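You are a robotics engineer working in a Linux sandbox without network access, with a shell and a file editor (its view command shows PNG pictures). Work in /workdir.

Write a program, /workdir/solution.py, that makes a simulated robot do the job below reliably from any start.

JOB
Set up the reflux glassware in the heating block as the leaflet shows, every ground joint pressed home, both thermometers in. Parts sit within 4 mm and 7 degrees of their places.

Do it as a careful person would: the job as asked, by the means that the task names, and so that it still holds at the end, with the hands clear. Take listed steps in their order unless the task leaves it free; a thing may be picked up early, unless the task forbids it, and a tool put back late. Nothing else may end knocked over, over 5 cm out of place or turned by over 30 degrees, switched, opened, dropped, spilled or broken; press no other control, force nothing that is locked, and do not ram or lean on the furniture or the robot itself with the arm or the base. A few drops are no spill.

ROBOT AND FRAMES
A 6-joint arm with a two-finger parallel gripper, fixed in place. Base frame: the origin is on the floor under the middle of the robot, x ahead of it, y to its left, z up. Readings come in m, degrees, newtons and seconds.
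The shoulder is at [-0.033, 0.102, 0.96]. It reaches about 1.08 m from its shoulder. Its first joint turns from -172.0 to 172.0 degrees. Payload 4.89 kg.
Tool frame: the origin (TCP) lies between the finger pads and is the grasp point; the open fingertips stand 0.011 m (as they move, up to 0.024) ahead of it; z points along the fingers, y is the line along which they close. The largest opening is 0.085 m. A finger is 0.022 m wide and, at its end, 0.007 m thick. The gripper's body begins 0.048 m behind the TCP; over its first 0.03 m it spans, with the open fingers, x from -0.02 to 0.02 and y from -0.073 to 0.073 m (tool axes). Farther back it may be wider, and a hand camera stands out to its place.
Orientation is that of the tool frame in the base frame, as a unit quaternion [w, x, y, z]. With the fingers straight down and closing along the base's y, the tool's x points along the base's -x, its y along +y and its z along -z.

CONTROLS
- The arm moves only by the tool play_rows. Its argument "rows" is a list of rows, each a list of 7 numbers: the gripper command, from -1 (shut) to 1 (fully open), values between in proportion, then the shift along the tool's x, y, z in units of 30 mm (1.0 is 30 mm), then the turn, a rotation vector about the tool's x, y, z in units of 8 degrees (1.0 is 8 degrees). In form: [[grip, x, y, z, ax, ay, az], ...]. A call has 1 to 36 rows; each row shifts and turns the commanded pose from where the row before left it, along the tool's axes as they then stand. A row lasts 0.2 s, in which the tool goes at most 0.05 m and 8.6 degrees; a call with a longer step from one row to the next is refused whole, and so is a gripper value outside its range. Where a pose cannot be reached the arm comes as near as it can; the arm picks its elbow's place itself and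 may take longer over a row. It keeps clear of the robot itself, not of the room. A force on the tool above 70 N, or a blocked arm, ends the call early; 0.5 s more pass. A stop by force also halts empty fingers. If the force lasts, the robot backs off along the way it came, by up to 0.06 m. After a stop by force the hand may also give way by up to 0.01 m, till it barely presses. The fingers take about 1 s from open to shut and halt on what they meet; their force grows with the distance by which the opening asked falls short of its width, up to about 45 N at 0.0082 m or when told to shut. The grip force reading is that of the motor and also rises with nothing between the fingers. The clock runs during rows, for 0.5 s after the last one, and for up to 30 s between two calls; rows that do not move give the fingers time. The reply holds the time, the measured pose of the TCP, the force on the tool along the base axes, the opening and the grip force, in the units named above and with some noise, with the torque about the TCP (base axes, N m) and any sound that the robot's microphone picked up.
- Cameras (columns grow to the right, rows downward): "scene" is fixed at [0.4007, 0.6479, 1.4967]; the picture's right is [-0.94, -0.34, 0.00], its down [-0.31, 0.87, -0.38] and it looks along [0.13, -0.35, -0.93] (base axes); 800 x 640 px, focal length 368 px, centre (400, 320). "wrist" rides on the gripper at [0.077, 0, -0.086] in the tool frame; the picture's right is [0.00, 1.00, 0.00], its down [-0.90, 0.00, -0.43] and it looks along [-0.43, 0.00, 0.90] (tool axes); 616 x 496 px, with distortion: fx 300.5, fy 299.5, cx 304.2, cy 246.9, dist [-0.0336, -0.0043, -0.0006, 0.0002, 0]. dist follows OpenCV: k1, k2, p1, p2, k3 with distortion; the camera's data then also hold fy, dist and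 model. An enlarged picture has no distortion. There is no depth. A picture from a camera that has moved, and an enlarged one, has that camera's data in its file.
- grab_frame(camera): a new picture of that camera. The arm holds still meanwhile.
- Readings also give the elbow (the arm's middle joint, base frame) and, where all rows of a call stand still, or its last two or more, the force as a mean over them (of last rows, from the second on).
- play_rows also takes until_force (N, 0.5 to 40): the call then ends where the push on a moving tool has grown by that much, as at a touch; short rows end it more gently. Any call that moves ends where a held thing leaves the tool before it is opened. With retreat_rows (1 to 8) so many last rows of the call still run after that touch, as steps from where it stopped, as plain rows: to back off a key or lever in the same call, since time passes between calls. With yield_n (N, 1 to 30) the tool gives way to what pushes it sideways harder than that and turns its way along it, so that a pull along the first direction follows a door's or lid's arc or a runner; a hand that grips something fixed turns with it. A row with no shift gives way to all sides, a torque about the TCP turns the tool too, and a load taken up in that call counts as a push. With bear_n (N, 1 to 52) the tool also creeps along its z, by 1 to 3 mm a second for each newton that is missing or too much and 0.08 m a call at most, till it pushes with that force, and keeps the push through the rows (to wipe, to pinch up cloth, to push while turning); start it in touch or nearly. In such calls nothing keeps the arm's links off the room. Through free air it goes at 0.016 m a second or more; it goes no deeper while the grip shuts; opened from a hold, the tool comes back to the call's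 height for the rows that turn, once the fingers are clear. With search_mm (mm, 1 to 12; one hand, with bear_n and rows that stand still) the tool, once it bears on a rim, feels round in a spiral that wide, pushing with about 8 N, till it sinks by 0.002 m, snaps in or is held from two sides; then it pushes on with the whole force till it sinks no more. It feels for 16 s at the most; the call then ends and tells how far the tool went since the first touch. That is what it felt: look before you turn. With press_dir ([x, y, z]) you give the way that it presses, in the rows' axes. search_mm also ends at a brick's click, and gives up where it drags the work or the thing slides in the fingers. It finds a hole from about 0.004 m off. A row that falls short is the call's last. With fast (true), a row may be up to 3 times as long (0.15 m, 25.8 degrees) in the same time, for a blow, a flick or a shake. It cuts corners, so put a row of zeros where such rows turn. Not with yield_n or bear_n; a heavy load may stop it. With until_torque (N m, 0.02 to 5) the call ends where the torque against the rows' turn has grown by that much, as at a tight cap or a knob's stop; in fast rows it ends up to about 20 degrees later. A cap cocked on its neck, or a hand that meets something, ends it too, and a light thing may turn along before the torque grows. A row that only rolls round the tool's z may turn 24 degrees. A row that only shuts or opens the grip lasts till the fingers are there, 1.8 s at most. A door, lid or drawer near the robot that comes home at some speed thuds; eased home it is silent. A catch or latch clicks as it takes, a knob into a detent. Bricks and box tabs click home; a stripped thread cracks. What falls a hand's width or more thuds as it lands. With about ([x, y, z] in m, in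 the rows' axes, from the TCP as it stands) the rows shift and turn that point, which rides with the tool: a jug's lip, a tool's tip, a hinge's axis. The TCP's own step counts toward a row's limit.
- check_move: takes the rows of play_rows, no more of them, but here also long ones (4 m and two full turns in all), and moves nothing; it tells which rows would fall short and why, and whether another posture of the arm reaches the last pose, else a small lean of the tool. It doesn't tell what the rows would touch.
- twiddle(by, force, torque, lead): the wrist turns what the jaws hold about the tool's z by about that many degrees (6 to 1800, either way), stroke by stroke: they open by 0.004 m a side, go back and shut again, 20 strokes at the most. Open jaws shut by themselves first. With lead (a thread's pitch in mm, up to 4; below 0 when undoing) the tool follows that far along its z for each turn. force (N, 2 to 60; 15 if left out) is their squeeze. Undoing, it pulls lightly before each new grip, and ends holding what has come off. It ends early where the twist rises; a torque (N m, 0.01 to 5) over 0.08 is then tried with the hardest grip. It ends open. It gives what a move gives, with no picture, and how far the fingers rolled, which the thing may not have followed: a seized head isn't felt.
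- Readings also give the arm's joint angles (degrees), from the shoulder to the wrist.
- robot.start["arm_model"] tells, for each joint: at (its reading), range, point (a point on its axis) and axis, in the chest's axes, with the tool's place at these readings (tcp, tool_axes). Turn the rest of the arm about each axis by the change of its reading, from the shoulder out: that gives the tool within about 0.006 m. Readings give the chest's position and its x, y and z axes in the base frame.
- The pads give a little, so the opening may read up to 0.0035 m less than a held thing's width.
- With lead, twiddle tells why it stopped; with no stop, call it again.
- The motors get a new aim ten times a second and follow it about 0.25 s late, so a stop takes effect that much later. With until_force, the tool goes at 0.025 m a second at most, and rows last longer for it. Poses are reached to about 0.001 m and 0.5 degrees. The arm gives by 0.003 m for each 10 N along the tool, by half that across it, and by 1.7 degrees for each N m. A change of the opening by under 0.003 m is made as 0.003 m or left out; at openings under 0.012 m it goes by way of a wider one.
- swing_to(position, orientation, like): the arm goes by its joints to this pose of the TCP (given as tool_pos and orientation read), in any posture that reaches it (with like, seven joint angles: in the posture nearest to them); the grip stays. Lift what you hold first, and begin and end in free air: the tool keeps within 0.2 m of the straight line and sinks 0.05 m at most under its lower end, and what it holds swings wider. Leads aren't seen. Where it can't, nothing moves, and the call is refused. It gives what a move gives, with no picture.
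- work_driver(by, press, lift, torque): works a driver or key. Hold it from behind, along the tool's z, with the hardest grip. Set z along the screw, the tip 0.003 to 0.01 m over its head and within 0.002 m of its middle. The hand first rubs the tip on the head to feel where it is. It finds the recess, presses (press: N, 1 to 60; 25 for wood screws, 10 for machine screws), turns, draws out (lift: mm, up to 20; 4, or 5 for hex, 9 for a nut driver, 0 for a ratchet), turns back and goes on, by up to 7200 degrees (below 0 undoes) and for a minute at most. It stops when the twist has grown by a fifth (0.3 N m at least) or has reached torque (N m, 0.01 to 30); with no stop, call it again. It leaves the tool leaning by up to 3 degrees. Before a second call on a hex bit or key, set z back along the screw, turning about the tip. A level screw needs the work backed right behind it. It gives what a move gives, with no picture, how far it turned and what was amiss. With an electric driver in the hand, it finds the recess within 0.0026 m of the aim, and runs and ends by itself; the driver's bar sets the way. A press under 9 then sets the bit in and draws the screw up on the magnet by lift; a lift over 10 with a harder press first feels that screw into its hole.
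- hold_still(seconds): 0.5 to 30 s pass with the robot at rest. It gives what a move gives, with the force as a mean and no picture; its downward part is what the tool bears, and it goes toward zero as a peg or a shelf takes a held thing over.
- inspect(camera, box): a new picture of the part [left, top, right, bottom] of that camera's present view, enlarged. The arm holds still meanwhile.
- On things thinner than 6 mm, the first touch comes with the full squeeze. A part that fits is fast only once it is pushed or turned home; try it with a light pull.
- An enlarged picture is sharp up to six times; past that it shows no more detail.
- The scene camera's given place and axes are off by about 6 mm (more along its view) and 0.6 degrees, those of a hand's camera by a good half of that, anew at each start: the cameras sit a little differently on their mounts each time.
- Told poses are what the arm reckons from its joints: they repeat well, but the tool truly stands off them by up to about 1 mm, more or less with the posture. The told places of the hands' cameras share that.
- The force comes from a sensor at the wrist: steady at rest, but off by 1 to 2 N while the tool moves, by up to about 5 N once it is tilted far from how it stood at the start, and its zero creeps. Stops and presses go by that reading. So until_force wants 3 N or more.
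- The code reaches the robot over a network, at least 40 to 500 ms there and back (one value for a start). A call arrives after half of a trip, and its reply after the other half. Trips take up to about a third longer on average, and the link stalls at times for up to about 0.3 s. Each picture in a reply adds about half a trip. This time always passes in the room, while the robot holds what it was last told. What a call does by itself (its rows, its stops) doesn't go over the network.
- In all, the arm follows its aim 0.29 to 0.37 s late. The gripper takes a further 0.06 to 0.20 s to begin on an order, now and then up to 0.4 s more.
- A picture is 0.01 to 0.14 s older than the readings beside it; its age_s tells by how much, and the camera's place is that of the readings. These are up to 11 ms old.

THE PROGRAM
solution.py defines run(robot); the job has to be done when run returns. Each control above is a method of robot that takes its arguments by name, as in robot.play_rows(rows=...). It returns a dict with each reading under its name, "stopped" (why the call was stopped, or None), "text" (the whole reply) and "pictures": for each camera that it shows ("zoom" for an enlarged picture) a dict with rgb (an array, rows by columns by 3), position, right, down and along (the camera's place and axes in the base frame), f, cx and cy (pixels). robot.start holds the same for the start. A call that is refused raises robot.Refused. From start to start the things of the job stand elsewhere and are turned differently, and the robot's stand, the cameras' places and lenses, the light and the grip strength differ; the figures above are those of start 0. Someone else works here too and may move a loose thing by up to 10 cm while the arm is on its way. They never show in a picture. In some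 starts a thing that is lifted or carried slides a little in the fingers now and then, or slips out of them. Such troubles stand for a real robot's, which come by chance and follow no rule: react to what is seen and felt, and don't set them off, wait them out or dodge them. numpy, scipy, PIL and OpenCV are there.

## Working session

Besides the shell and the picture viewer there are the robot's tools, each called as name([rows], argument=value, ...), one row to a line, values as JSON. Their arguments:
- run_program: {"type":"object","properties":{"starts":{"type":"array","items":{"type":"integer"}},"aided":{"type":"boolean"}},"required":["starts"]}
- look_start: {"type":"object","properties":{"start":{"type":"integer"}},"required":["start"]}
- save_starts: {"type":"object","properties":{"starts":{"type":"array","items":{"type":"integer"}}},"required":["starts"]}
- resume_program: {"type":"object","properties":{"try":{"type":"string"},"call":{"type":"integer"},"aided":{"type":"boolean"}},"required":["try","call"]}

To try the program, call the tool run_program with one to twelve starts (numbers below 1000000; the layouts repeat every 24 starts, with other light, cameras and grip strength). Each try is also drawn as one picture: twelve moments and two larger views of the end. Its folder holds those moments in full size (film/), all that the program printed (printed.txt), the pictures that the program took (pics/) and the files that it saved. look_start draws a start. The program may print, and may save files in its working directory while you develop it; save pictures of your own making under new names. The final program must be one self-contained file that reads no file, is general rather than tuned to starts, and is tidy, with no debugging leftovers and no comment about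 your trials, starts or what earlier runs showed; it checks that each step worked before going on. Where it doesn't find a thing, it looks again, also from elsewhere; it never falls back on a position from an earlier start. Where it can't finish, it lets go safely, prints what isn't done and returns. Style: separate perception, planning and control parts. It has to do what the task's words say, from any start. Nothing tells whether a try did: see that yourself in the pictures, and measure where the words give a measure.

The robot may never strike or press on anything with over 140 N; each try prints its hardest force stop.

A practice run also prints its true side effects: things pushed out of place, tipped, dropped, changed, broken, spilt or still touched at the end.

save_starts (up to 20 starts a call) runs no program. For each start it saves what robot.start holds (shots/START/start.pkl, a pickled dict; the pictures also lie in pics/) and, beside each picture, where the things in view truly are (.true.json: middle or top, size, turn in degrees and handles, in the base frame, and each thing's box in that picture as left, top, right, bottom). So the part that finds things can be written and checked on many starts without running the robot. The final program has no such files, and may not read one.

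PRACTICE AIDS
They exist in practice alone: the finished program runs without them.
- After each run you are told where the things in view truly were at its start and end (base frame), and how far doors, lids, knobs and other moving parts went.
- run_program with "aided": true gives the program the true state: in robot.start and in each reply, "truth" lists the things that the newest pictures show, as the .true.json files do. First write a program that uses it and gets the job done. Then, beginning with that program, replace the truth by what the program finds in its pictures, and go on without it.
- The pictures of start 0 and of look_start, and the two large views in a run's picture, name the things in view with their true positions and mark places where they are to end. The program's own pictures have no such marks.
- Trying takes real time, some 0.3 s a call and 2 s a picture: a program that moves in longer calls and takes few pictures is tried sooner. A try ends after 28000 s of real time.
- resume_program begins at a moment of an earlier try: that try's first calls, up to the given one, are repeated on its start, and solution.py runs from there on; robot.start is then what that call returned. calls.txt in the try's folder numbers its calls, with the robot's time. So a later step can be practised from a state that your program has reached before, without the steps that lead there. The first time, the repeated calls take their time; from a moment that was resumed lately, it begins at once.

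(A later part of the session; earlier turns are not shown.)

```bash
cd /workdir && cat src/f_control.py && sed -n 1,330p src/g_job.py
```

```text
# ======================================================================================
# Control
# ======================================================================================

class Setback(Exception):
    """A step did not work out."""


class Upset(Setback):
    """A setback after which the whole bench has to be looked over anew."""


class Hand:
    """Moves the tool, works the fingers and takes the pictures."""

    def __init__(self, robot):
        self.robot = robot
        self.command = 1.0
        self.mount = IDENTITY                         # the camera's true place in its told frame
        self.offsets = []                             # from the tool's readings to the camera's
        self.offset = np.zeros(3)
        self.sounds = ''
        self.read(robot.start)
        self.aim = self.pose                          # the commanded pose, from which rows count
        self.agree_with(robot.start['pictures']['wrist'])

    def read(self, reply):
        w, x, y, z = reply['orientation']
        self.pose = Pose(Rotation.from_quat([x, y, z, w]).as_matrix(), reply['tool_pos'] + self.offset)
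        self.opening = float(reply['gripper_width'])
        self.force = np.array(reply['ft_force'], float)
        self.stopped = reply['stopped']
        self.sounds += str(reply.get('heard') or '')

    def agree_with(self, picture):
        """Keeps the tool's readings in the frame in which the hand camera's places are told."""
        self.offsets.append(picture['position'] - self.pose.to_world(CAMERA.p) + self.offset)
        change = np.median(self.offsets, 0) - self.offset
        self.offset, self.pose, self.aim = self.offset + change, self.pose.shifted(change), self.aim.shifted(change)

    def call(self, control, **arguments):
        try:
            return getattr(self.robot, control)(**arguments)
        except self.robot.Refused as refusal:
            raise Setback(f'the robot refused a call: {refusal}') from refusal

    def play(self, poses, **options):
        """One call with a row to each pose."""
        rows = []
        for last, pose in zip([self.aim] + poses, poses):
            step = last.inverse() @ pose
            rows.append([self.command, *(step.p / 0.03), *(turn_vector(step.R) / (8 * DEG))])
        begun = self.aim
        self.read(self.call('play_rows', rows=[[float(value) for value in row] for row in rows], **options))
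        self.aim = poses[-1]
        miss = self.pose.p - self.aim.p
        twist = turn_vector(self.pose.R @ self.aim.R.T)
        way = self.aim.p - begun.p
        if self.stopped and 'until_force' in options and np.linalg.norm(twist) < 2 * DEG and way.any():
            self.aim = self.aim.shifted(unit(way) * (miss @ unit(way)))
        elif self.stopped or 'bear_n' in options or 'yield_n' in options or np.linalg.norm(miss) > 4 * MM:
            self.aim = self.pose
        elif np.linalg.norm(way) > 0.02 and not options:
            self.aim = Pose(turn(0.4 * twist) @ self.aim.R, self.aim.p + 0.4 * miss)

    def follow(self, path, pace=0.04, **options):
        """Goes along the poses, starting and ending gently, at most that far a row. False if stopped."""
        path = [self.aim] + list(path)
        turns = [turn_vector(b.R @ a.R.T) for a, b in zip(path, path[1:])]
        effort = [max(np.linalg.norm(b.p - a.p) / pace, np.linalg.norm(w) / (180 * DEG * pace), 1e-6)
                  for a, b, w in zip(path, path[1:], turns)]
        marks = np.r_[0, np.cumsum(effort)]
        count = int(marks[-1]) + 3
        speed = np.minimum(1, np.minimum(np.arange(1, count + 1), np.arange(count, 0, -1)) / 2)
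        poses = []
        for mark in np.cumsum(speed) / speed.sum() * marks[-1]:
            i = min(np.searchsorted(marks, mark) - 1, len(effort) - 1)
            t = (mark - marks[i]) / effort[i]
            poses.append(Pose(turn(t * turns[i]) @ path[i].R, path[i].p + t * (path[i + 1].p - path[i].p)))
        poses.append(poses[-1])
        for first in range(0, len(poses), 36):
            self.play(poses[first:first + 36], **options)
            if self.stopped:
                return False
        return True

    def still(self, rows=2, **options):
        self.play([self.aim] * rows, **options)

    def open_to(self, opening):
        self.command = float(np.clip(2 * opening / FULL_OPENING - 1, -1, 1))
        self.still(1)

    def picture(self, point, radius, balls):
        """An enlarged view of all within that radius of the point. The balls ride on the tool and block its sight."""
        camera = self.pose @ CAMERA @ self.mount
        v = camera.to_local(point)
        lens = self.robot.start['pictures']['wrist']
        size = np.array(lens['rgb'].shape[1::-1])
        half = np.clip(lens['f'] * radius / v[2], 42, size[1] / 2 - 1) * size / size[1]
        middle = np.clip([lens['cx'], lens['cy']] + lens['f'] * v[:2] / v[2], half, size - half)
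        box = [int(value) for value in (*(middle - half), *(middle + half))]
        picture = self.call('inspect', camera='wrist', box=box)['pictures']['zoom']
        self.agree_with(picture)
        return View(picture, self.mount, placed(balls, (CAMERA @ self.mount).inverse()))


@dataclass
class Load:
    """The part in the fingers."""
    name: str
    width: float
    source: Pose       # where it was taken from
    gripped: Pose      # in the tool frame, when the fingers shut
    pose: Pose         # the same, as last seen


class Mover:
    """Carries out guarded motions, and knows what the hand holds."""
    ASLANT = (72, 90, 7)       # how a part is let down that is held from its end

    def __init__(self, hand, planner):
        self.hand, self.planner, self.bench = hand, planner, planner.bench
        self.load = None
        self.lost = {}         # name: where a part was last known to be

    def balls(self, spare=0.0):
        """Balls in the tool frame that fill the hand and what it holds."""
        balls = hand_balls(min(self.hand.opening + spare, FULL_OPENING))
        if self.load is None:
            return balls
        return np.vstack([balls, placed(part_balls(self.load.name), self.load.pose)])

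    def check_load(self):
        if self.load is not None and (self.hand.stopped or self.hand.opening < self.load.width - 3 * MM):
            self.hand.still(5)
            if self.hand.opening < 1.5 * MM:
                load, self.load = self.load, None
                pose = self.hand.pose @ load.pose
                self.lost[load.name] = pose.to_world(PARTS[load.name].middle)
                if np.linalg.norm((pose.p - load.source.p)[:2]) < 0.02:
                    self.bench.things[load.name] = load.source
                raise Setback('it slipped out of the fingers')

    def move(self, path, pace=0.04, **options):
        """False if a touch ended the motion."""
        free = self.hand.follow(path, pace, **options)
        self.check_load()
        return free

    def go(self, goal):
        """Takes the tool through free air to that pose."""
        path = self.planner.route(self.hand.aim, goal, self.balls(2 * MM))
        if path is None:
            self.move([self.planner.way_out(self.hand.aim, self.balls())], 0.01, until_force=6)
            raise Setback('there is no free way for the arm')
        if not self.move(path):
            raise Setback('the arm was stopped on its way')

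    def settle(self, goal, point):
        """Comes down to the goal so that this point of the tool is true. All joints move, lest one stick."""
        hand, aim = self.hand, goal
        outward = level(heading_of(goal.p) + 45 * DEG)
        for _ in range(4):
            hand.play([aim.shifted(UP * 0.012 + outward * 0.005)] * 2 + [aim.shifted(UP * 0.008)] * 2 + [aim] * 2)
            self.check_load()
            miss = (goal.to_world(point) - hand.pose.to_world(point)) * [1, 1, 0]
            if np.linalg.norm(miss) < 0.45 * MM:
                break
            aim = aim.shifted(0.6 * miss)

    def approach(self, grasp):
        """Brings the open fingers to where the way in begins."""
        self.hand.open_to(grasp.opening)
        self.go(grasp.tool.shifted(grasp.entry))

    def close_on(self, grasp):
        """Goes in round the part and grips it. Gives the pose of the tool before the fingers shut."""
        hand, start = self.hand, self.hand.aim
        trouble = 'the fingers met something on their way in'
        if self.move([start.shifted(grasp.tool.p - hand.pose.p)], 0.01, until_force=5) \
                or np.linalg.norm(hand.pose.p - grasp.tool.p) < 3 * MM:
            tool = hand.pose
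            hand.open_to(0)
            if abs(hand.opening - grasp.width + 0.5 * MM) < 2.5 * MM:
                return tool
            hand.open_to(grasp.opening)
            trouble = 'the fingers did not close on it squarely'
        self.planner.shunned.append(grasp.tool)
        self.move([start], 0.02)
        raise Setback(trouble)

    def lift(self, name, grasp):
        """Grips a loose part and lifts it clear."""
        pose = self.bench.things[name]
        held = self.close_on(grasp).inverse() @ pose
        pinch = held.to_world([0, 0, -held.p @ held.axis]) if name != 'head' else np.zeros(3)
        held = held.turned(np.cross(held.axis, held.axis * [1, 0, 1]), pinch).shifted(-pinch * [0, 1, 0])
        self.load = Load(name, grasp.width, pose, held, held)
        self.lost.pop(name, None)
        del self.bench.things[name]
        start = self.hand.aim
        if not self.move([start.shifted(lift_off(name, pose))], 0.01, until_force=12):
            self.move([start], 0.005, until_force=6)
            self.bench.things[name] = pose
            self.planner.shunned.append(grasp.tool)
            self.let_go(grasp.opening)
            raise Setback('it caught on something as it was lifted')

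    def let_go(self, opening):
        """Opens the fingers and draws the hand back."""
        self.load = None
        self.hand.open_to(opening)
        self.move([self.planner.way_out(self.hand.aim, hand_balls(opening))], 0.015)

    def lay(self, places):
        """Rests the held part in the first of these places that can be reached."""
        name, opening = self.load.name, self.load.width + 10 * MM
        tool = next(filter(None, (self.planner.laying(name, self.load.pose, opening, place) for place in places)), None)
        if tool is None:
            raise Setback('there is no free place to lay it')
        self.go(tool.shifted(UP * 0.035))
        if self.move([tool.shifted(UP * 0.012)], 0.015, until_force=4):
            self.move([tool.shifted(-UP * 0.006)], 0.002, until_force=3)
        self.bench.things[name] = self.hand.pose @ self.load.pose
        self.let_go(opening)

    def put_down(self):
        """Frees the hand of whatever it holds."""
        if self.load is not None:
            name = self.load.name
            self.lay(place for rests in (PARTS[name].rests, [self.ASLANT])
                     for place in self.planner.free_places(name, rests))

    def lower(self, mouth, axis, depth):
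        """Lowers the held part from just over a mouth till it meets something. Gives how far it has gone in, or None.

        Where it binds on its way, the hand gives way to the side and pushes a little harder.
        """
        hand, idle, sunk = self.hand, self.hand.force, 0.0
        for force in (4, 9):
            side = np.cross(axis, np.cross(hand.force - idle, axis))
            start = hand.aim.shifted(np.clip(side, -4, 4) * 0.25 * MM)
            if self.move([start, start.shifted(-axis * 0.012)], 0.0015, until_force=force) \
                    and self.move([start.shifted(-axis * (depth - sunk + 0.015))], 0.003, until_force=4):
                return None
            sunk = (mouth - (hand.pose @ self.load.pose).p) @ axis
            if not 0.7 * MM < sunk < depth - 6 * MM:
                break
        return sunk

    def push(self, way, force, travel):
        """Pushes that way till the force is reached or the travel is used up. True if a joint snapped home."""
        self.hand.sounds = ''
        self.move([self.hand.aim.shifted(way * travel)], 0.002, until_force=force)
        return 'snap' in self.hand.sounds

    def press_from_above(self, name):
        """Presses with the shut fingers on a mounted part, or on the topmost one that it carries."""
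        while self.bench.riders(name):
            name = self.bench.riders(name)[0]
        tool = self.planner.pressing(name)
        if tool is None:
            raise Setback('its top is out of reach')
        self.hand.open_to(0)
        self.go(tool.shifted(UP * 0.04))
        if not self.move([tool.shifted(-UP * 0.005)], 0.004, until_force=4):
            if not self.push(-UP, 25, 0.016) and PARTS[name].ground:
                self.push(-UP, 35, 0.02)
        self.move([tool.shifted(UP * 0.04)], 0.015)

    def turn_stack(self, angle):
        """Turns the glassware in the block by as much of the angle as one grip allows. False if there is no grip."""
        bench = self.bench
        handles = [name for name in reversed(bench.mounted) if PARTS[name].ground]
        plan = next(filter(None, (self.planner.turning(name, angle) for name in handles)), None)
        if plan is None:
            return False
        grasp, path = plan
        self.approach(grasp)
        self.close_on(grasp)
        self.move(path, 0.01)
        bench.place_stack(path[-1] @ grasp.tool.inverse() @ bench.things['vial'])
        self.let_go(grasp.opening)
        return True


# ======================================================================================
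# The job
# ======================================================================================

class Scout:
    """Takes the camera round and keeps what is known of the bench up to date."""
    # Looks at the block: (turn of the hand in degrees, distance, slant in degrees).
    HIGH_LOOKS = ((-120, 0.42, 10), (0, 0.42, 20), (120, 0.42, 10))
    CLOSE_LOOKS = ((180, 0.24, 40), (120, 0.3, 5), (60, 0.24, 35), (0, 0.24, 15), (-60, 0.3, 40), (-120, 0.24, 20))

    def __init__(self, mover):
        self.mover, self.hand, self.planner, self.bench = mover, mover.hand, mover.planner, mover.bench
        self.overviews = 0
        self.surveyed = False      # whether the last survey still holds
        self.doubted = None        # the pose in which a part was missed just before it was to be gripped

    def picture(self, point, radius):
        return self.hand.picture(point, radius, self.mover.balls())

    def look(self, point, radius, distance, slant, unlike=(), subject=(), heading=None):
        """A view of the point, from another side than the earlier views."""
        pose = self.planner.viewpoint(self.hand.aim, point, distance, slant * DEG, hand_balls(FULL_OPENING),
                                      [point - view.camera.p for view in unlike], subject, heading)
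        if pose is None:
            raise Setback('the camera cannot be brought there')
        self.mover.go(pose)
        if self.hand.command < 1:
            self.hand.open_to(FULL_OPENING)
        return self.picture(point, radius)

    @contextmanager
    def wary_of(self, name):
        """Meanwhile the arm keeps above the room that things not yet found may take up."""
        self.bench.things[name] = self.bench.frame
        try:
            yield
        finally:
            del self.bench.things[name]

    # ---- the whole bench

    def overview(self):
        """Views of the whole bench from high above, from other places each time."""
        shift = 0.03 * np.array([np.sin(2.1 * self.overviews), np.sin(1.3 * self.overviews), 0])
        slant = 10 + 12 * (self.overviews % 3)
        self.overviews += 1
        tiles = [(0.11, y, 0) for y in (0.45, 0.15, -0.15, -0.45)] + [(0.37, y, 0) for y in (-0.45, -0.15, 0.15, 0.45)]
        with self.wary_of('unseen furniture'):
            return [self.look(self.bench.frame.to_world(tile + shift), 0.17, 0.44, slant) for tile in tiles]

    def cells(self, step, margin):
        """Points on the bench top, as far as the arm reaches."""
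        half = BENCH_WIDTH / 2 - margin
        return grid(self.bench.frame, np.arange(margin, 0.52, step), np.arange(-half, half, step))

    def survey_furniture(self):
        """Finds the block, the leaflet and the racks from high above. Gives the views."""
        bench = self.bench
        for _ in range(3):
            views = self.overview()
            found = find_block_and_leaflet(views, bench.frame)
            if 'block' in found:
                bench.place_block(found['block'])
                bench.things = {name: bench.things[name] for name in bench.mounted} | found
                with self.wary_of('unseen furniture'):
                    self.calibrate(self.HIGH_LOOKS, views)
                racks = find_racks(views, self.cells(0.006, 0.03), bench.things)
                bench.things.update(racks)
                if 'leaflet' in found and len(racks) == len(RACKS):
                    break
        if 'block' not in found:
            raise Upset('the heating block was not found')
        return views

    def survey(self):
        """Finds the furniture and the loose parts, and how the camera sits on the hand."""
        bench, views = self.bench, self.survey_furniture()
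        furniture = {name: pose for name, pose in bench.things.items() if name not in PARTS}
        bench.frame = find_bench(views, bench.frame, furniture)
        self.note_racked(views)
        with self.wary_of('unseen parts'):
            self.calibrate(self.CLOSE_LOOKS, views)
        for name in set(furniture) - {'block'}:
            pose = upright([*furniture[name].p[:2], bench.height], heading_of(furniture[name].R[:, 0]))
            bench.things[name] = fit_level(views, SHAPES[name], pose, (5, 3, 2, 1.5))
        self.note_racked(views)
        for slants, least in (((8,), 0.65), ((8, 40), 0.45)):
            leads = self.search([name for name in PARTS if name not in bench.things], views, slants)
            bench.things.update({name: pose for name, (score, pose) in assign(leads, 0.035).items() if score > least})
        self.surveyed = True

    def note_racked(self, views):
        for name, (rack, _) in RACKS.items():
            if rack in self.bench.things and name not in self.bench.mounted:
                self.bench.things[name] = find_in_rack(views, name, self.bench.things[rack])[1]

    def search(self, names, views, slants):
        """Looks closer wherever the views show something unknown. Gives likely poses for each of these parts."""
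        known = dict(self.bench.things)
        spots = unknown_spots(views, self.cells(0.009, 0.025), known) if names else []
        with self.wary_of('unseen parts'):
            close = [self.look(point, 0.105, 0.28, slant)
                     for point in sorted(spots[:14 // len(slants)], key=heading_of) for slant in slants]
        leads = {name: find_on_bench(close, name, self.cells(0.003, 0.005), known) for name in names if close}
        return {name: found for name, found in leads.items() if found}

    def calibrate(self, looks, earlier):
        """Measures on the block how the camera sits on the hand, and corrects the earlier views by that."""
        bench, block = self.bench, self.bench.things['block']
        views = [self.look(block.to_world(UP * 0.03), 0.09, distance, slant, subject=('block', *bench.mounted),
                           heading=heading_of(block.p) + turned * DEG) for turned, distance, slant in looks]
        mount, block = calibrate(views, SHAPES['block'], block)
        if min(support([view], SHAPES['block'], block) for view in views) < 0.4:
            raise Setback('the views of the heating block do not agree')
        self.hand.mount = mount
        for view in earlier:
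            view.camera = view.told @ mount
        bench.place_block(block)
        bench.frame = bench.frame.shifted(UP * (block.p[2] - bench.height))

    # ---- one loose part

    def examine(self, name, point):
        """The exact pose of a loose part whose middle is near the point; None if it is not there."""
        part, bench = PARTS[name], self.bench
        radius = part.length / 2 + 0.02
        views = [self.look(point, radius + 0.02, 0.22, 15, subject=(name,))]
        others = {other: pose for other, pose in bench.things.items() if other != name}
        cells = patch_of_cells(point, bench.height, 0.024, 0.002)
        found = find_on_bench(views, name, cells, others, by_colour=False)
        if not found or found[0][0] < 0.35:
            return None
        bench.things[name] = found[0][1]
        views.append(self.look(found[0][1].to_world(part.middle), radius, 0.2, 45, views, (name,)))
        if found[0][0] < 0.8:
            found = find_on_bench(views, name, cells, others, by_colour=False) or found
        score, pose = max((refine(views, name, option, bench.height) for rival, option in found
                           if rival > 0.8 * found[0][0]), key=lambda entry: entry[0])
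        return pose if score > 0.62 else None

    def examine_rack(self, name):
        """The exact pose of a part that stands in its rack; None if it is not there."""
        part, pose, views = PARTS[name], self.bench.things[name], []
        point = pose.to_world(UP * 0.62 * part.length)
        for _ in range(2):
            views.append(self.look(point, 0.55 * part.length, 0.25, 55, views, (name,)))
        holes = patch_of_cells(pose.p, self.bench.height, 0.012, 0.002)
        _, pose = scan(views, in_rack(name), [upright(UP * RACKS[name][1])], holes, MM, 3 * MM)[0]
        score, pose = refine(views, name, pose, self.bench.height)
        return pose if score > 0.62 else None
```

```bash
cd /workdir && sed -n 331,620p src/g_job.py
```

```text
    def sightings(self, name):
        """Looks for a part in ever wider circles; gives its pose or None after each look."""
        part, bench = PARTS[name], self.bench
        pose, last = bench.things.get(name), self.mover.lost.get(name)
        if pose is not None:
            last = pose.to_world(part.middle)
            yield self.examine_rack(name) if racked(name, pose) else self.examine(name, last)
        near = []
        for wide in (True,) if last is None else (False, False, True):
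            bench.things.pop(name, None)
            if not wide:
                with self.wary_of('unseen parts'):
                    near.append(self.look(np.r_[last[:2], bench.height], 0.17, 0.42, 10 + 10 * len(near), near))
            tried = []
            for score, lead in self.search([name], self.overview() if wide else near[-1:], (8, 40)).get(name, []):
                middle = lead.to_world(part.middle)
                if score > 0.4 and all(np.linalg.norm(middle - other) > 0.02 for other in tried):
                    tried.append(middle)
                    yield self.examine(name, middle)

    def locate(self, name):
        pose = next(filter(None, self.sightings(name)), None)
        if pose is None:
            self.bench.things.pop(name, None)
            raise Upset('it was not found')
        self.bench.things[name] = pose

    def still_there(self, name):
        """From where the hand is, checks that a loose part has not been moved."""
        part, pose = PARTS[name], self.bench.things[name]
        view = self.picture(pose.to_world(part.middle), part.length / 2 + 0.02)
        shape = in_rack(name) if racked(name, pose) else SHAPES[name]
        fitted = fit([view], shape, pose, [2 * MM, 2 * MM, 0, 0, 0, 2 * DEG], pivot=part.middle,
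                     reaches=(1.5, 1, 0.7, 0.5))
        moved = np.linalg.norm(fitted.to_world(part.grip) - pose.to_world(part.grip))
        faint = self.doubted is not None and np.linalg.norm(self.doubted.p - pose.p) < 2 * MM
        there = moved < 2 * MM and support([view], shape, fitted) > (0.2 if faint else 0.45) * part.clear
        self.doubted = None if there else pose
        return there

    # ---- the set-up

    def check_assembly(self, names=(), earlier=()):
        """Measures the block and what stands in it from two sides. Gives those views, and close ones of these parts."""
        bench = self.bench
        block = bench.things['block']
        tops = [bench.things[name].to_world(UP * PARTS[name].length)[2] for name in bench.mounted]
        tall = max([0.04] + [top - block.p[2] for top in tops])
        point, views, close = block.p + UP * tall / 2, [], {name: [] for name in names}
        for _ in range(2):
            views.append(self.look(point, max(0.085, 0.62 * tall), max(0.25, 1.1 * tall), 55, [*earlier, *views],
                                   ('block', *bench.mounted)))
            for name in names:
                sunk, length = PARTS[name].depth * MM, PARTS[name].length
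                middle = bench.things[name].to_world(UP * (sunk + length) / 2)
                close[name].append(self.picture(middle, (length - sunk) / 2 + 0.03))
        block = fit_level(views, SHAPES['block'], block, (4, 2.5, 1.5, 1, 0.7))
        if support(views, SHAPES['block'], block) < 0.4:
            raise Upset('the heating block is not where it was')
        bench.place_block(block)
        if 'vial' in bench.mounted:
            bench.place_stack(find_stack(sum(close.values(), views), bench.mounted, bench.things['vial'], 1 * DEG))
        return views, close

    def check_seats(self, names):
        """Those of these parts that are not seen to be home, with how far they stand proud: infinitely if unseen."""
        amiss, earlier = dict.fromkeys(names, np.inf), []
        for _ in range(3):
            views, close = self.check_assembly(list(amiss), earlier)
            earlier += views
            for name in close:
                score, proud = find_in_seat(close[name], name, self.bench.things[name])
                if score > 0.4:
                    amiss[name] = proud
            amiss = {name: proud for name, proud in amiss.items() if proud > 3.5 * MM}
            if not amiss:
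                break
        return amiss

    def regard_load(self, doubt, touch):
        """Corrects the pose of the held part by what the camera shows of it."""
        load, hand = self.mover.load, self.hand
        part, pose, fingers = PARTS[load.name], hand.pose @ load.pose, hand_balls(hand.opening)
        views = [hand.picture(pose.to_world(part.middle * [1, 1, 0.9]), 0.6 * part.length + 0.01, fingers),
                 hand.picture(pose.p, 0.03, fingers)]
        load.pose = find_in_hand(views, load.name, views[0].told @ CAMERA.inverse(), load.gripped, doubt, touch)

    def regard_carrier(self, name, touched):
        """From over a part's place, checks what it is to go into, and follows how that gave way to a touch."""
        bench = self.bench
        mouth = bench.seat(name).to_world(UP * PARTS[name].depth * MM)
        if PARTS[name].carrier == 'block':
            shape, known, place = SHAPES['block'], bench.things['block'], bench.place_block
            views = [self.picture(known.to_world(UP * 0.038), 0.085)]
            found = fit_level(views, shape, known, (4, 2.5, 1.5, 1, 0.7))
        else:
            shape, known, place = stack_shape(bench.mounted), bench.things['vial'], bench.place_stack
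            views = [self.picture(mouth - UP * 0.04, 0.08)]
            found = find_stack(views, bench.mounted, known, 0.2 * DEG)
        before, after = support(views, shape, known), support(views, shape, found)
        if after < 0.15:
            raise Upset('what it goes into is not where it was')
        if shape is SHAPES['block'] or after > before + (0.02 if touched else 0.15):
            place(found)


class Job:
    """Works through the leaflet, and after a setback goes on from wherever the job stands."""
    SETBACKS = 15

    def __init__(self, robot):
        self.hand = Hand(robot)
        self.bench = Bench(upright(UP * BENCH_HEIGHT + 0.55 * level(BENCH_HEADING), BENCH_HEADING))
        self.planner = Planner(Arm(robot.start), self.bench)
        self.mover = Mover(self.hand, self.planner)
        self.scout = Scout(self.mover)
        self.unchecked = []    # mounted parts not yet seen in their places
        self.unpressed = []    # mounted parts not yet known to be pressed home

    def take(self, name):
        """Gets the part into the hand in a way in which it can be mounted."""
        for _ in range(3):
            self.scout.locate(name)
            pose = self.bench.things[name]
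            cost, grasp = self.planner.grasp_to_mount(name, pose) or (np.inf, None)
            detour = self.planner.relaying(name, pose, min(cost - 2, 6)) if cost > 4.5 else None
            if detour is not None:
                grasp = detour[0]
            if grasp is None:
                raise Setback('it cannot be gripped as it lies')
            self.mover.approach(grasp)
            if not self.scout.still_there(name):
                raise Setback('it has been moved')
            self.mover.lift(name, grasp)
            if detour is None:
                return
            self.mover.lay([detour[1]])
        raise Setback('it does not stay as it is laid')

    def insert(self, name):
        """Lowers the held part into its place, feeling for the mouth. Gives its pose there."""
        mover, hand, load = self.mover, self.hand, self.mover.load
        depth = PARTS[name].depth * MM
        heading = self.planner.mounting(name, load.pose, load.width + 10 * MM)
        if heading is None:
            raise Setback('its place is out of reach')
        heading = heading[1]

        def tool_at(rise):
            seat = self.bench.seat(name, heading)
            return seat.shifted(seat.axis * rise) @ load.pose.inverse()
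        mover.go(tool_at(depth + HOVER))
        touch, missed = None, []
        for doubt in (0.002, 0.02, 0.2, 0.002, 0.002):
            self.scout.regard_carrier(name, bool(missed))
            self.scout.regard_load(doubt, touch)
            seat = self.bench.seat(name, heading)
            mouth = seat.to_world(UP * depth)
            sideways = np.cross(UP, hand.pose.R[:, 1])[:2]
            offset = next_aim([((tool @ load.pose).p - mouth)[:2] for tool in missed], sideways)
            above = tool_at(depth + 0.005).shifted([*offset, 0])
            mover.move([above.shifted(UP * 0.012)], 0.01)
            mover.settle(above, load.pose.p)
            begun = hand.aim
            sunk = mover.lower(mouth, seat.axis, depth)
            if sunk is not None and sunk > 0.008:
                return seat
            normal = seat.axis @ hand.pose.R
            touch = normal, hand.pose.to_local(mouth) @ normal
            missed.append(hand.pose)
            mover.move([begun.shifted(seat.axis * 0.012)], 0.01)
        if PARTS[name].carrier == 'block':
            raise Upset('its hole in the heating block was not found')
        raise Setback('it does not go into its place')

    def note_mounted(self, name, seat, home):
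        self.bench.put_in(name, seat)
        self.unchecked.append(name)
        if not home:
            self.unpressed.append(name)

    def mount(self, name):
        """One step of the leaflet."""
        self.take(name)
        seat = self.insert(name)
        self.note_mounted(name, seat, not PARTS[name].ground or self.mover.push(-seat.axis, 17, 0.011))
        self.mover.let_go(self.mover.load.width + 10 * MM)
        self.secure()
        if name not in self.bench.mounted:
            raise Setback('it is not in its place')

    def confirm(self):
        """Looks at the unchecked parts. Those that are gone count as loose; those that stand proud, as unpressed."""
        bench = self.bench
        amiss = self.scout.check_seats(self.unchecked)
        for name, proud in amiss.items():
            if proud == np.inf and name in bench.mounted:
                self.mover.lost[name] = bench.things[name].to_world(PARTS[name].middle)
                bench.take_out(name)
        self.unpressed = [name for name in bench.mounted if name in self.unpressed or name in amiss]
        self.unchecked = list(self.unpressed)

    def press_home(self):
        while self.unpressed:
            self.mover.press_from_above(self.unpressed[0])
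            self.unpressed.pop(0)
        if self.unchecked and max(self.scout.check_seats(self.unchecked).values(), default=0) > 6 * MM:
            raise Setback('it does not go home')
        self.unchecked = []

    def align(self):
        """Turns the glassware in the block till the side neck points to the spare holes."""
        for _ in range(5):
            if abs(self.bench.askew()) < 2.5 * DEG or not self.mover.turn_stack(self.bench.askew()):
                break
            self.scout.check_assembly()
        if abs(self.bench.askew()) > 5 * DEG:
            raise Setback('the side neck does not point to the spare holes')

    def secure(self):
        """Sees to it that what has been mounted is there, is pressed home and points the right way."""
        self.confirm()
        self.press_home()
        self.align()

    def regain(self):
        """Frees the hand and finds out anew how things stand. A missing part may have dropped into its place."""
        bench = self.bench
        self.mover.put_down()
        if not self.scout.surveyed:
            self.scout.survey()
        for name in [name for name in PARTS if name not in bench.mounted][:1]:
            seat, last = bench.seat(name), self.mover.lost.get(name)
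            if name not in bench.things and last is not None and np.linalg.norm((last - seat.p)[:2]) < 0.03:
                self.note_mounted(name, seat, not PARTS[name].ground)
        if bench.mounted:
            self.secure()

    def work(self):
        """True once the job is done."""
        in_a_row = 0
        for _ in range(self.SETBACKS):
            step = 'the bench'
            try:
                self.regain()
                for name in PARTS:
                    if name not in self.bench.mounted:
                        step = f'the {PARTS[name].title}'
                        self.mount(name)
                        in_a_row = 0
                step, self.unchecked = 'the finished set-up', list(PARTS)
                self.secure()
                if len(self.bench.mounted) < len(PARTS):
                    raise Setback('a part is missing')
                return True
            except Setback as setback:
                print(f'Setback with {step}: {setback}.')
                in_a_row += 1
                if isinstance(setback, Upset) or in_a_row % 3 == 0:
                    self.scout.surveyed = False
        return False

    def withdraw(self):
        """Leaves the hand empty, open and well clear of the things."""
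        try:
            self.mover.put_down()
            self.scout.look(self.bench.frame.to_world([0.1, 0, 0]), 0.17, 0.55, 10)
        except Setback as setback:
            print(f'Setback while drawing back: {setback}.')

    def undone(self):
        """What is left to do, in words."""
        left = [f'the {PARTS[name].title} is not mounted' for name in PARTS if name not in self.bench.mounted]
        left += [f'the {PARTS[name].title} is not known to be home'
                 for name in dict.fromkeys(self.unchecked + self.unpressed)]
        return left + ['the side neck does not point to the spare holes'] * bool(abs(self.bench.askew()) > 5 * DEG)


def run(robot):
    job = Job(robot)
    done = job.work()
    job.withdraw()
    print('The reflux set-up is complete.' if done else 'Not done: ' + '; '.join(job.undone()) + '.')
```

```bash
cd /workdir && cat rp.py tail_dev.py short.py build.py ed.py mc.py; ls; ls runs | tail -30
```

```text
import glob,pickle,sys,time
for f in sorted(glob.glob('src/*.py')): exec(open(f).read())
from mont import mont
np.set_printoptions(linewidth=200,suppress=True,precision=2)
NAMES={'vial':'reaction vial','dial':'dial thermometer','head':'two-necked head','adapter':'thermometer adapter','stem':'stem thermometer','condenser':'air condenser','tube':'drying tube','block':'heating block'}
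class Log:
    def __init__(s,run):
        s.dir=sorted(glob.glob(f'runs/{run}*'))[-1] if not run.startswith('runs') else run
        s.pics,s.calls=pickle.load(open(s.dir+'/log.pkl','rb')); s.v={}
    def view(s,i,mount=IDENTITY):
        if i not in s.v:
            p=dict(s.pics[i][0]); p['rgb']=cv2.imdecode(p['rgb'],1); s.v[i]=View(p,mount,p.get('fingers',np.zeros((0,4)))); s.v[i].index=i
        s.v[i].camera=s.v[i].told@mount
        return s.v[i]
    def truth(s,i,name): return next((t for t in s.pics[i][1] or [] if t['name']==NAMES.get(name,name)),None)
    def un(s,o):
        if isinstance(o,tuple) and o and isinstance(o[0],str) and o[0]=='View': return s.view(o[1],s.un(o[2]))
        if isinstance(o,tuple) and o and isinstance(o[0],str) and o[0]=='Pose': return Pose(o[1],o[2])
        if isinstance(o,dict): return {k:s.un(v) for k,v in o.items()}
        if isinstance(o,list): return [s.un(v) for v in o]
        if isinstance(o,tuple): return tuple(s.un(v) for v in o)
        return o
    def each(s,name):
        for c in s.calls:
            if c[0]==name: yield s.un(c[1:])
    def planner(s,name):
        th,fr,_=[c for c in s.each('bench') if c[2]==name][-1]
        return Planner(Arm(pickle.load(open('shots/3/start.pkl','rb'))),Bench(fr,th,list(PARTS)[:list(PARTS).index(name)]))
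def overlay(view,items,zoom=1,gamma=1):
    im=cv2.resize((255*(view.rgb[...,::-1]/255.)**gamma).astype(np.uint8),None,fx=zoom,fy=zoom,interpolation=cv2.INTER_CUBIC)
    for k,(shape,pose) in enumerate(items):
        _,px,_=view.contour(SHAPES[shape] if isinstance(shape,str) else shape,pose,1.5*MM)
        for u,v in (px+.5)*zoom-.5:
            if abs(u)<5000 and abs(v)<5000: cv2.circle(im,(int(u*16),int(v*16)),12,[(255,0,255),(0,255,0),(0,200,255)][k%3],-1,cv2.LINE_AA,4)
    return im
def sheet(out,ims,cols,scale=1):
    h=max(i.shape[0] for i in ims); w=max(i.shape[1] for i in ims); rows=-(-len(ims)//cols)
    S=np.zeros((rows*h,cols*w,3),np.uint8)
    for k,i in enumerate(ims): S[k//cols*h:k//cols*h+i.shape[0],k%cols*w:k%cols*w+i.shape[1]]=i
    cv2.imwrite(out,cv2.resize(S,None,fx=scale,fy=scale,interpolation=cv2.INTER_AREA))

# ---------------- development tail
import resource, pickle, time, sys, traceback
np.set_printoptions(linewidth=220, suppress=True, precision=1)
NAMES={'vial':'reaction vial','dial':'dial thermometer','head':'two-necked head','adapter':'thermometer adapter','stem':'stem thermometer','condenser':'air condenser','tube':'drying tube','block':'heating block'}
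PICS=[]; CALLS=[]; G={'job':None,'t0':time.process_time(),'clock':0,'n':0,'truth':{}}
def pack(o):
    if isinstance(o,View): return ('View',o.index,pack(o.told.inverse()@o.camera))
    if isinstance(o,Pose): return ('Pose',o.R,o.p)
    if isinstance(o,dict): return {k:pack(v) for k,v in o.items()}
    if isinstance(o,list): return [pack(v) for v in o]
    if isinstance(o,tuple): return tuple(pack(v) for v in o)
    if isinstance(o,(Shape,Group)): return 'shape'
    return o
_print=print; VERB=open('verbose.txt','w')
def say(*a): _print(f'[{G["n"]:3d} p{len(PICS):<3d}]',*a,file=VERB,flush=True)
def print(*a): say('!!',*a); 'complete' in str(a) or _print(f'[{G["n"]}]',*a)
def err(name,pose):
    t=G['truth'].get(NAMES[name])
    if t is None or pose is None: return ''
    mid=PARTS[name].middle if name in PARTS else UP*0.019
    return f"err {(pose.to_world(mid)-G['job'].hand.offset-t['centre'])/MM} tilt {angle_between(pose.axis,UP)/DEG:.1f}/{t['tilt']}"+(f" yaw {heading_of(pose.R[:,0])/DEG:.1f}/{t['yaw']}" if name in('head','block') else '')
class Spy:
    def __init__(s,r): s.r=r; s.start=r.start; s.Refused=r.Refused
    def __getattr__(s,k):
        def call(**a):
            r=getattr(s.r,k)(**a); G['n']+=1; G['clock']=r.get('clock',G['clock'])
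            if k=='inspect':
                z=dict(r['pictures']['zoom']); z['rgb']=cv2.imencode('.png',z['rgb'],[cv2.IMWRITE_PNG_COMPRESSION,1])[1]; PICS.append((z,r.get('truth'),G['job'].hand.offset)); G['truth'].update({t['name']:t for t in r.get('truth') or []})
            if r.get('heard'): (say if r['heard']=='snap' else print)('   heard',r['heard']); G['snaps']=G.get('snaps',0)+str(r['heard']).count('snap')
            if r.get('stopped') and 'until_force' not in a: print('   STOPPED',r['stopped'][:80])
            return r
        return call
_vi=View.__init__
def _vinit(s,p,m,f): _vi(s,p,m,f); s.index=len(PICS)-1; PICS[-1][0]['fingers']=f
View.__init__=_vinit
def spy(name,show):
    f=globals()[name]
    def g(*a,**k):
        t=time.process_time(); r=f(*a,**k); CALLS.append((name,pack(a),pack(k),pack(r)))
        txt=show(a,r)
        if txt: say('  ',name,txt,f'{time.process_time()-t:.1f}s')
        return r
    globals()[name]=g
spy('find_block_and_leaflet',lambda a,r:str(list(r)))
spy('find_racks',lambda a,r:str({n:p.p/MM for n,p in r.items()}))
spy('find_in_rack',lambda a,r:f'{a[1]} {r[0]:.2f}')
spy('find_on_bench',lambda a,r:f'{a[1]} '+' '.join(f'{s:.2f}' for s,_ in r)+(' '+err(a[1],r[0][1]) if r else ''))
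spy('unknown_spots',lambda a,r:str(len(r)))
spy('refine',lambda a,r:f'{a[1]} {r[0]:.2f} '+err(a[1],r[1]))
spy('calibrate',lambda a,r:f'{r[0].p/MM} {turn_vector(r[0].R)/DEG} z {r[1].p[2]:.4f} '+err('block',r[1])+' '+' '.join(f'{support([v],a[1],r[1]):.2f}' for v in a[0]))
spy('find_in_hand',lambda a,r:f'{a[1]} d {(r.p-a[3].p)@a[3].R/MM} {np.cross(a[3].axis,r.axis)/DEG} prior '+err(a[1],a[2]@a[3])+' post '+err(a[1],a[2]@r))
spy('find_stack',lambda a,r:f'lean {r.axis[:2]/DEG} yaw {wrap(heading_of(r.R[:,0])-heading_of(G["job"].bench.things["block"].R[:,0]))/DEG:.1f} '+' '.join(n+' '+err(n,r@p) for n,p in list(stack_of(a[1]).items())[-1:]))
spy('find_in_seat',lambda a,r:f'{a[1]} {r[0]:.2f} proud {r[1]/MM:.1f} '+err(a[1],a[2]))
def spym(cls,name,show):
    f=getattr(cls,name)
    def g(*a,**k):
        t=time.process_time(); r=f(*a,**k); txt=show(a,k,r)
        if txt: say('  ',name,txt,f'{time.process_time()-t:.1f}s')
        return r
    setattr(cls,name,g)
spym(Planner,'grasp_to_mount',lambda a,k,r:f'{a[1]} '+('None' if r is None else f'cost {r[0]:.1f} lean {angle_between(r[1].part.axis,[0,0,-1])/DEG:.0f} open {(r[1].opening-r[1].width)/MM:.0f}'))
spym(Planner,'relaying',lambda a,k,r:f'{a[1]} '+('None' if r is None else f'cost {r[0].cost:.1f} to {r[1].p/MM}'))
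spym(Scout,'still_there',lambda a,k,r:f'{a[1]} {r} {SUP[-1]/PARTS[a[1]].clear:.2f}')
SUP=[]; _sup=support
def support(*a): SUP.append(_sup(*a)); return SUP[-1]
spym(Scout,'regard_carrier',lambda a,k,r:f'{a[1]} {SUP[-2]:.2f} {SUP[-1]:.2f}')
spym(Mover,'turn_stack',lambda a,k,r:f'{a[1]/DEG:.1f} {r}')
spym(Mover,'press_from_above',lambda a,k,r:a[1])
spym(Bench,'place_block',lambda a,k,r:err('block',a[1]))
def _mv(a,k,r):
    m=a[0]; h=m.hand
    if 'until_force' in k and not r:
        s=''
        if m.load is not None and PARTS[m.load.name].carrier in m.bench.things:
            s=f'to seat {((h.pose@m.load.pose).p-m.bench.seat(m.load.name).p)/MM}'
        return f'touch({k["until_force"]}) {s} F {h.force} w {h.opening/MM:.1f}'
spym(Mover,'move',_mv)
spym(Mover,'close_on',lambda a,k,r:f'{(r.p-a[1].tool.p)/MM} w {a[0].hand.opening/MM:.1f} F {a[0].hand.force}')
_m=Job.mount
def _mount(s,name): say('==',name,f'clock {G["clock"]:.0f} cpu {time.process_time()-G["t0"]:.0f} rss {resource.getrusage(0).ru_maxrss//1024}'); CALLS.append(('bench',pack(dict(s.bench.things)),pack(s.bench.frame),name)); return _m(s,name)
Job.mount=_mount
_ji=Job.__init__
def _jinit(s,r): G['job']=s; _ji(s,r)
Job.__init__=_jinit
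_run=run
def run(robot):
    try: _run(Spy(robot))
    except Exception: print(traceback.format_exc()[-900:])
    finally:
        pickle.dump((PICS,CALLS),open('log.pkl','wb'))
        print('snaps',G.get('snaps',0),'END mounted',len(G['job'].bench.mounted),f'clock {G["clock"]:.0f} cpu {time.process_time()-G["t0"]:.0f} rss {resource.getrusage(0).ru_maxrss//1024}')
# absent-seat scores
_cs=Scout.check_assembly
def _ca(s,names=(),earlier=()):
    nxt=[n for n in PARTS if n not in s.bench.mounted][:1]
    if not ABSENT or not nxt or not names: return _cs(s,names,earlier)
    n=nxt[0]; old=s.bench.things.get(n); P=s.picture; extra=[]; seen=[]
    def pic(point,radius):
        v=P(point,radius)
        if not any(np.allclose(v.told.p,p,atol=2e-3) for p in seen):
            seen.append(v.told.p); part=PARTS[n]
            extra.append(P(s.bench.seat(n).to_world(UP*(part.depth*MM+part.length)/2),(part.length-part.depth*MM)/2+0.03))
        return v
    s.picture=pic
    try: r=_cs(s,names,earlier)
    finally: del s.picture
    say('ABSENT next:'); find_in_seat(extra,n,s.bench.seat(n))
    return r
Scout.check_assembly=_ca
ABSENT=False

Job.SETBACKS = 2
import sys,glob
src=''.join(open(f).read().rstrip('\n')+'\n\n\n' for f in sorted(glob.glob('src/*.py'))).rstrip('\n')+'\n'
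for a in sys.argv[1:]: src+=open('tail_dev.py' if a=='dev' else a).read()
open('solution.py','w').write(src)
def sub(p,*pairs):
    p='src/'+p+'.py' if '.' not in p else p
    s=open(p).read()
    for a,b in pairs:
        assert s.count(a)==1,(p,s.count(a),a)
        s=s.replace(a,b)
    open(p,'w').write(s)
def block(p,start,end,new):
    """replace from start up to (not including) end"""
    p='src/'+p+'.py' if '.' not in p else p
    s=open(p).read(); assert s.count(start)==1,(p,s.count(start),start)
    i=s.index(start); j=len(s) if end is None else s.index(end,i+len(start))
    open(p,'w').write(s[:i]+new+s[j:])
import os; os.environ['OMP_NUM_THREADS']='1'; os.environ['OPENBLAS_NUM_THREADS']='1'
exec(open('rp.py').read())
LAY=pickle.load(open('layouts.pkl','rb'))
arm=Arm(pickle.load(open('shots/3/start.pkl','rb')))
def layout(seed):
    r=np.random.default_rng(seed); U=r.uniform
    th0,fr=LAY[int(r.integers(12))]; th0={k:Pose(*v) for k,v in th0.items()}
    fr=Pose(*fr).shifted([U(-.02,.02),U(-.02,.02),0]); B=Bench(fr)
    def box(name):
        (l,h)=FURNITURE[name][0]; return np.array([(x,y,15,2) for x in np.linspace(l[0],h[0],12) for y in np.linspace(l[1],h[1],6)])*MM
    B.things['leaflet']=fr@upright([U(.48,.55),U(-.06,.17),0],(-90+U(-19,14))*DEG)
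    for name,xs,ys,yaw in (('low rack',(.18,.33),(.18,.35),(55,125)),('high rack',(.13,.33),(-.23,-.13),(50,130)),('block',(.09,.31),(-.22,.17),(0,360))):
        for _ in range(500):
            p=fr@upright([U(*xs),U(*ys),0],(U(*yaw)+180*r.integers(2)*0)*DEG)
            if B.gap(placed(box(name),p))>0.008: break
        B.things[name]=p
    for name,(rack,h) in RACKS.items():
        v=th0[rack].to_local(th0[name].p); v[0]*=r.choice([-1,1])
        B.things[name]=upright(B.things[rack].to_world([v[0],v[1],h]))
    for name in ('vial','dial','head','adapter','tube'):
        rests=[x for x in PARTS[name].rests if x[0]<180][:1 if name=='vial' else 2]
        while True:
            p=resting(name,rests[r.integers(len(rests))],U(0,6.28)).shifted(fr.to_world([U(.05,.38),U(-.33,.43),0]))
            if B.gap(placed(part_balls(name),p))>0.003: break
        B.things[name]=p
    return B
def trial(seed):
    B=layout(seed); P=Planner(arm,B); notes=[]
    for name in PARTS:
        pose=B.things[name]
        cost,grasp=P.grasp_to_mount(name,pose) or (np.inf,None)
        det=P.relaying(name,pose,min(cost-2,6)) if cost>4.5 else None
        if det:
            B.things[name]=det[1]; cost,grasp=P.grasp_to_mount(name,det[1]); notes.append(f'relay {name}')
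        if grasp is None: notes.append(f'FAIL {name} grasps {len(P.grasps(name,pose,True))} gap {B.gap(placed(part_balls(name),pose),(name,))/MM:.0f}')
        elif cost>6: notes.append(f'dear {name} {cost:.1f}')
        del B.things[name]
        h=P.mounting(name,grasp.part,grasp.width+10*MM)[1] if grasp else 0.0
        if grasp:
            seat=B.seat(name,h); balls=np.vstack([hand_balls(grasp.width+2*MM),placed(part_balls(name),grasp.part)])
            if P.route(grasp.tool.shifted(lift_off(name,pose)),seat.shifted(UP*(PARTS[name].depth*MM+HOVER))@grasp.part.inverse(),balls) is None: notes.append(f'NOROUTE {name}')
        B.put_in(name,B.seat(name,h))
        if PARTS[name].ground and P.pressing(name) is None: notes.append(f'NOPRESS {name}')
        if name=='head':
            if abs(B.askew())>2.5*DEG and P.turning('head',B.askew()) is None: notes.append('NOTURN')
            B.place_stack(Pose(B.things['block'].R,B.things['vial'].p))
    return notes
if __name__=='__main__':
    for seed in range(int(sys.argv[1]),int(sys.argv[2])): print(seed,trial(seed),flush=True)
before_wrap.py
build.py
cal.pkl
cal2.pkl
dev1.py
dev10.py
dev11.py
dev12.py
dev13.py
dev14.py
dev15.py
dev2.py
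dev3.py
dev4.py
dev5.py
dev6.py
dev7.py
dev8.py
dev9.py
devlib.py
dims.py
e1.py
e10.py
e11.py
e12.py
e13.py
e14.py
e15.py
e16.py
e17.py
e2.py
e3.py
e4.py
e5.py
e6.py
e7.py
e8.py
e9.py
ed.py
exp1.py
exp2.py
exp3.py
exp4.py
exp5.py
exp_common.py
faults.py
force.py
layouts.pkl
layouts2.pkl
lib0.py
mc.py
mc0.txt
mc1.txt
mcA.txt
mkexp.py
mont.py
o.txt
o1.txt
o2.txt
ortho.py
pics
plan.py
rp.py
runs
short.py
shots
solution.py
src
src_021
src_024
src_031
src_036
st.py
start0
t1.py
t2.py
t3.py
t4.py
t5.py
t6.py
tail_dev.py
v
v_101.png
v_12.png
v_20.png
verbose.txt
032_start108
032_start12
032_start133
032_start160
033_start96
033_start97
033_start98
033_start99
034_start100
034_start101
034_start102
034_start103
035_start101
035_start104
035_start105
035_start106
036_start101
036_start107
036_start110
036_start111
037_start17
037_start18
037_start19
037_start20
038_start16
038_start21
038_start22
038_start23
040_start22
040_start44
```

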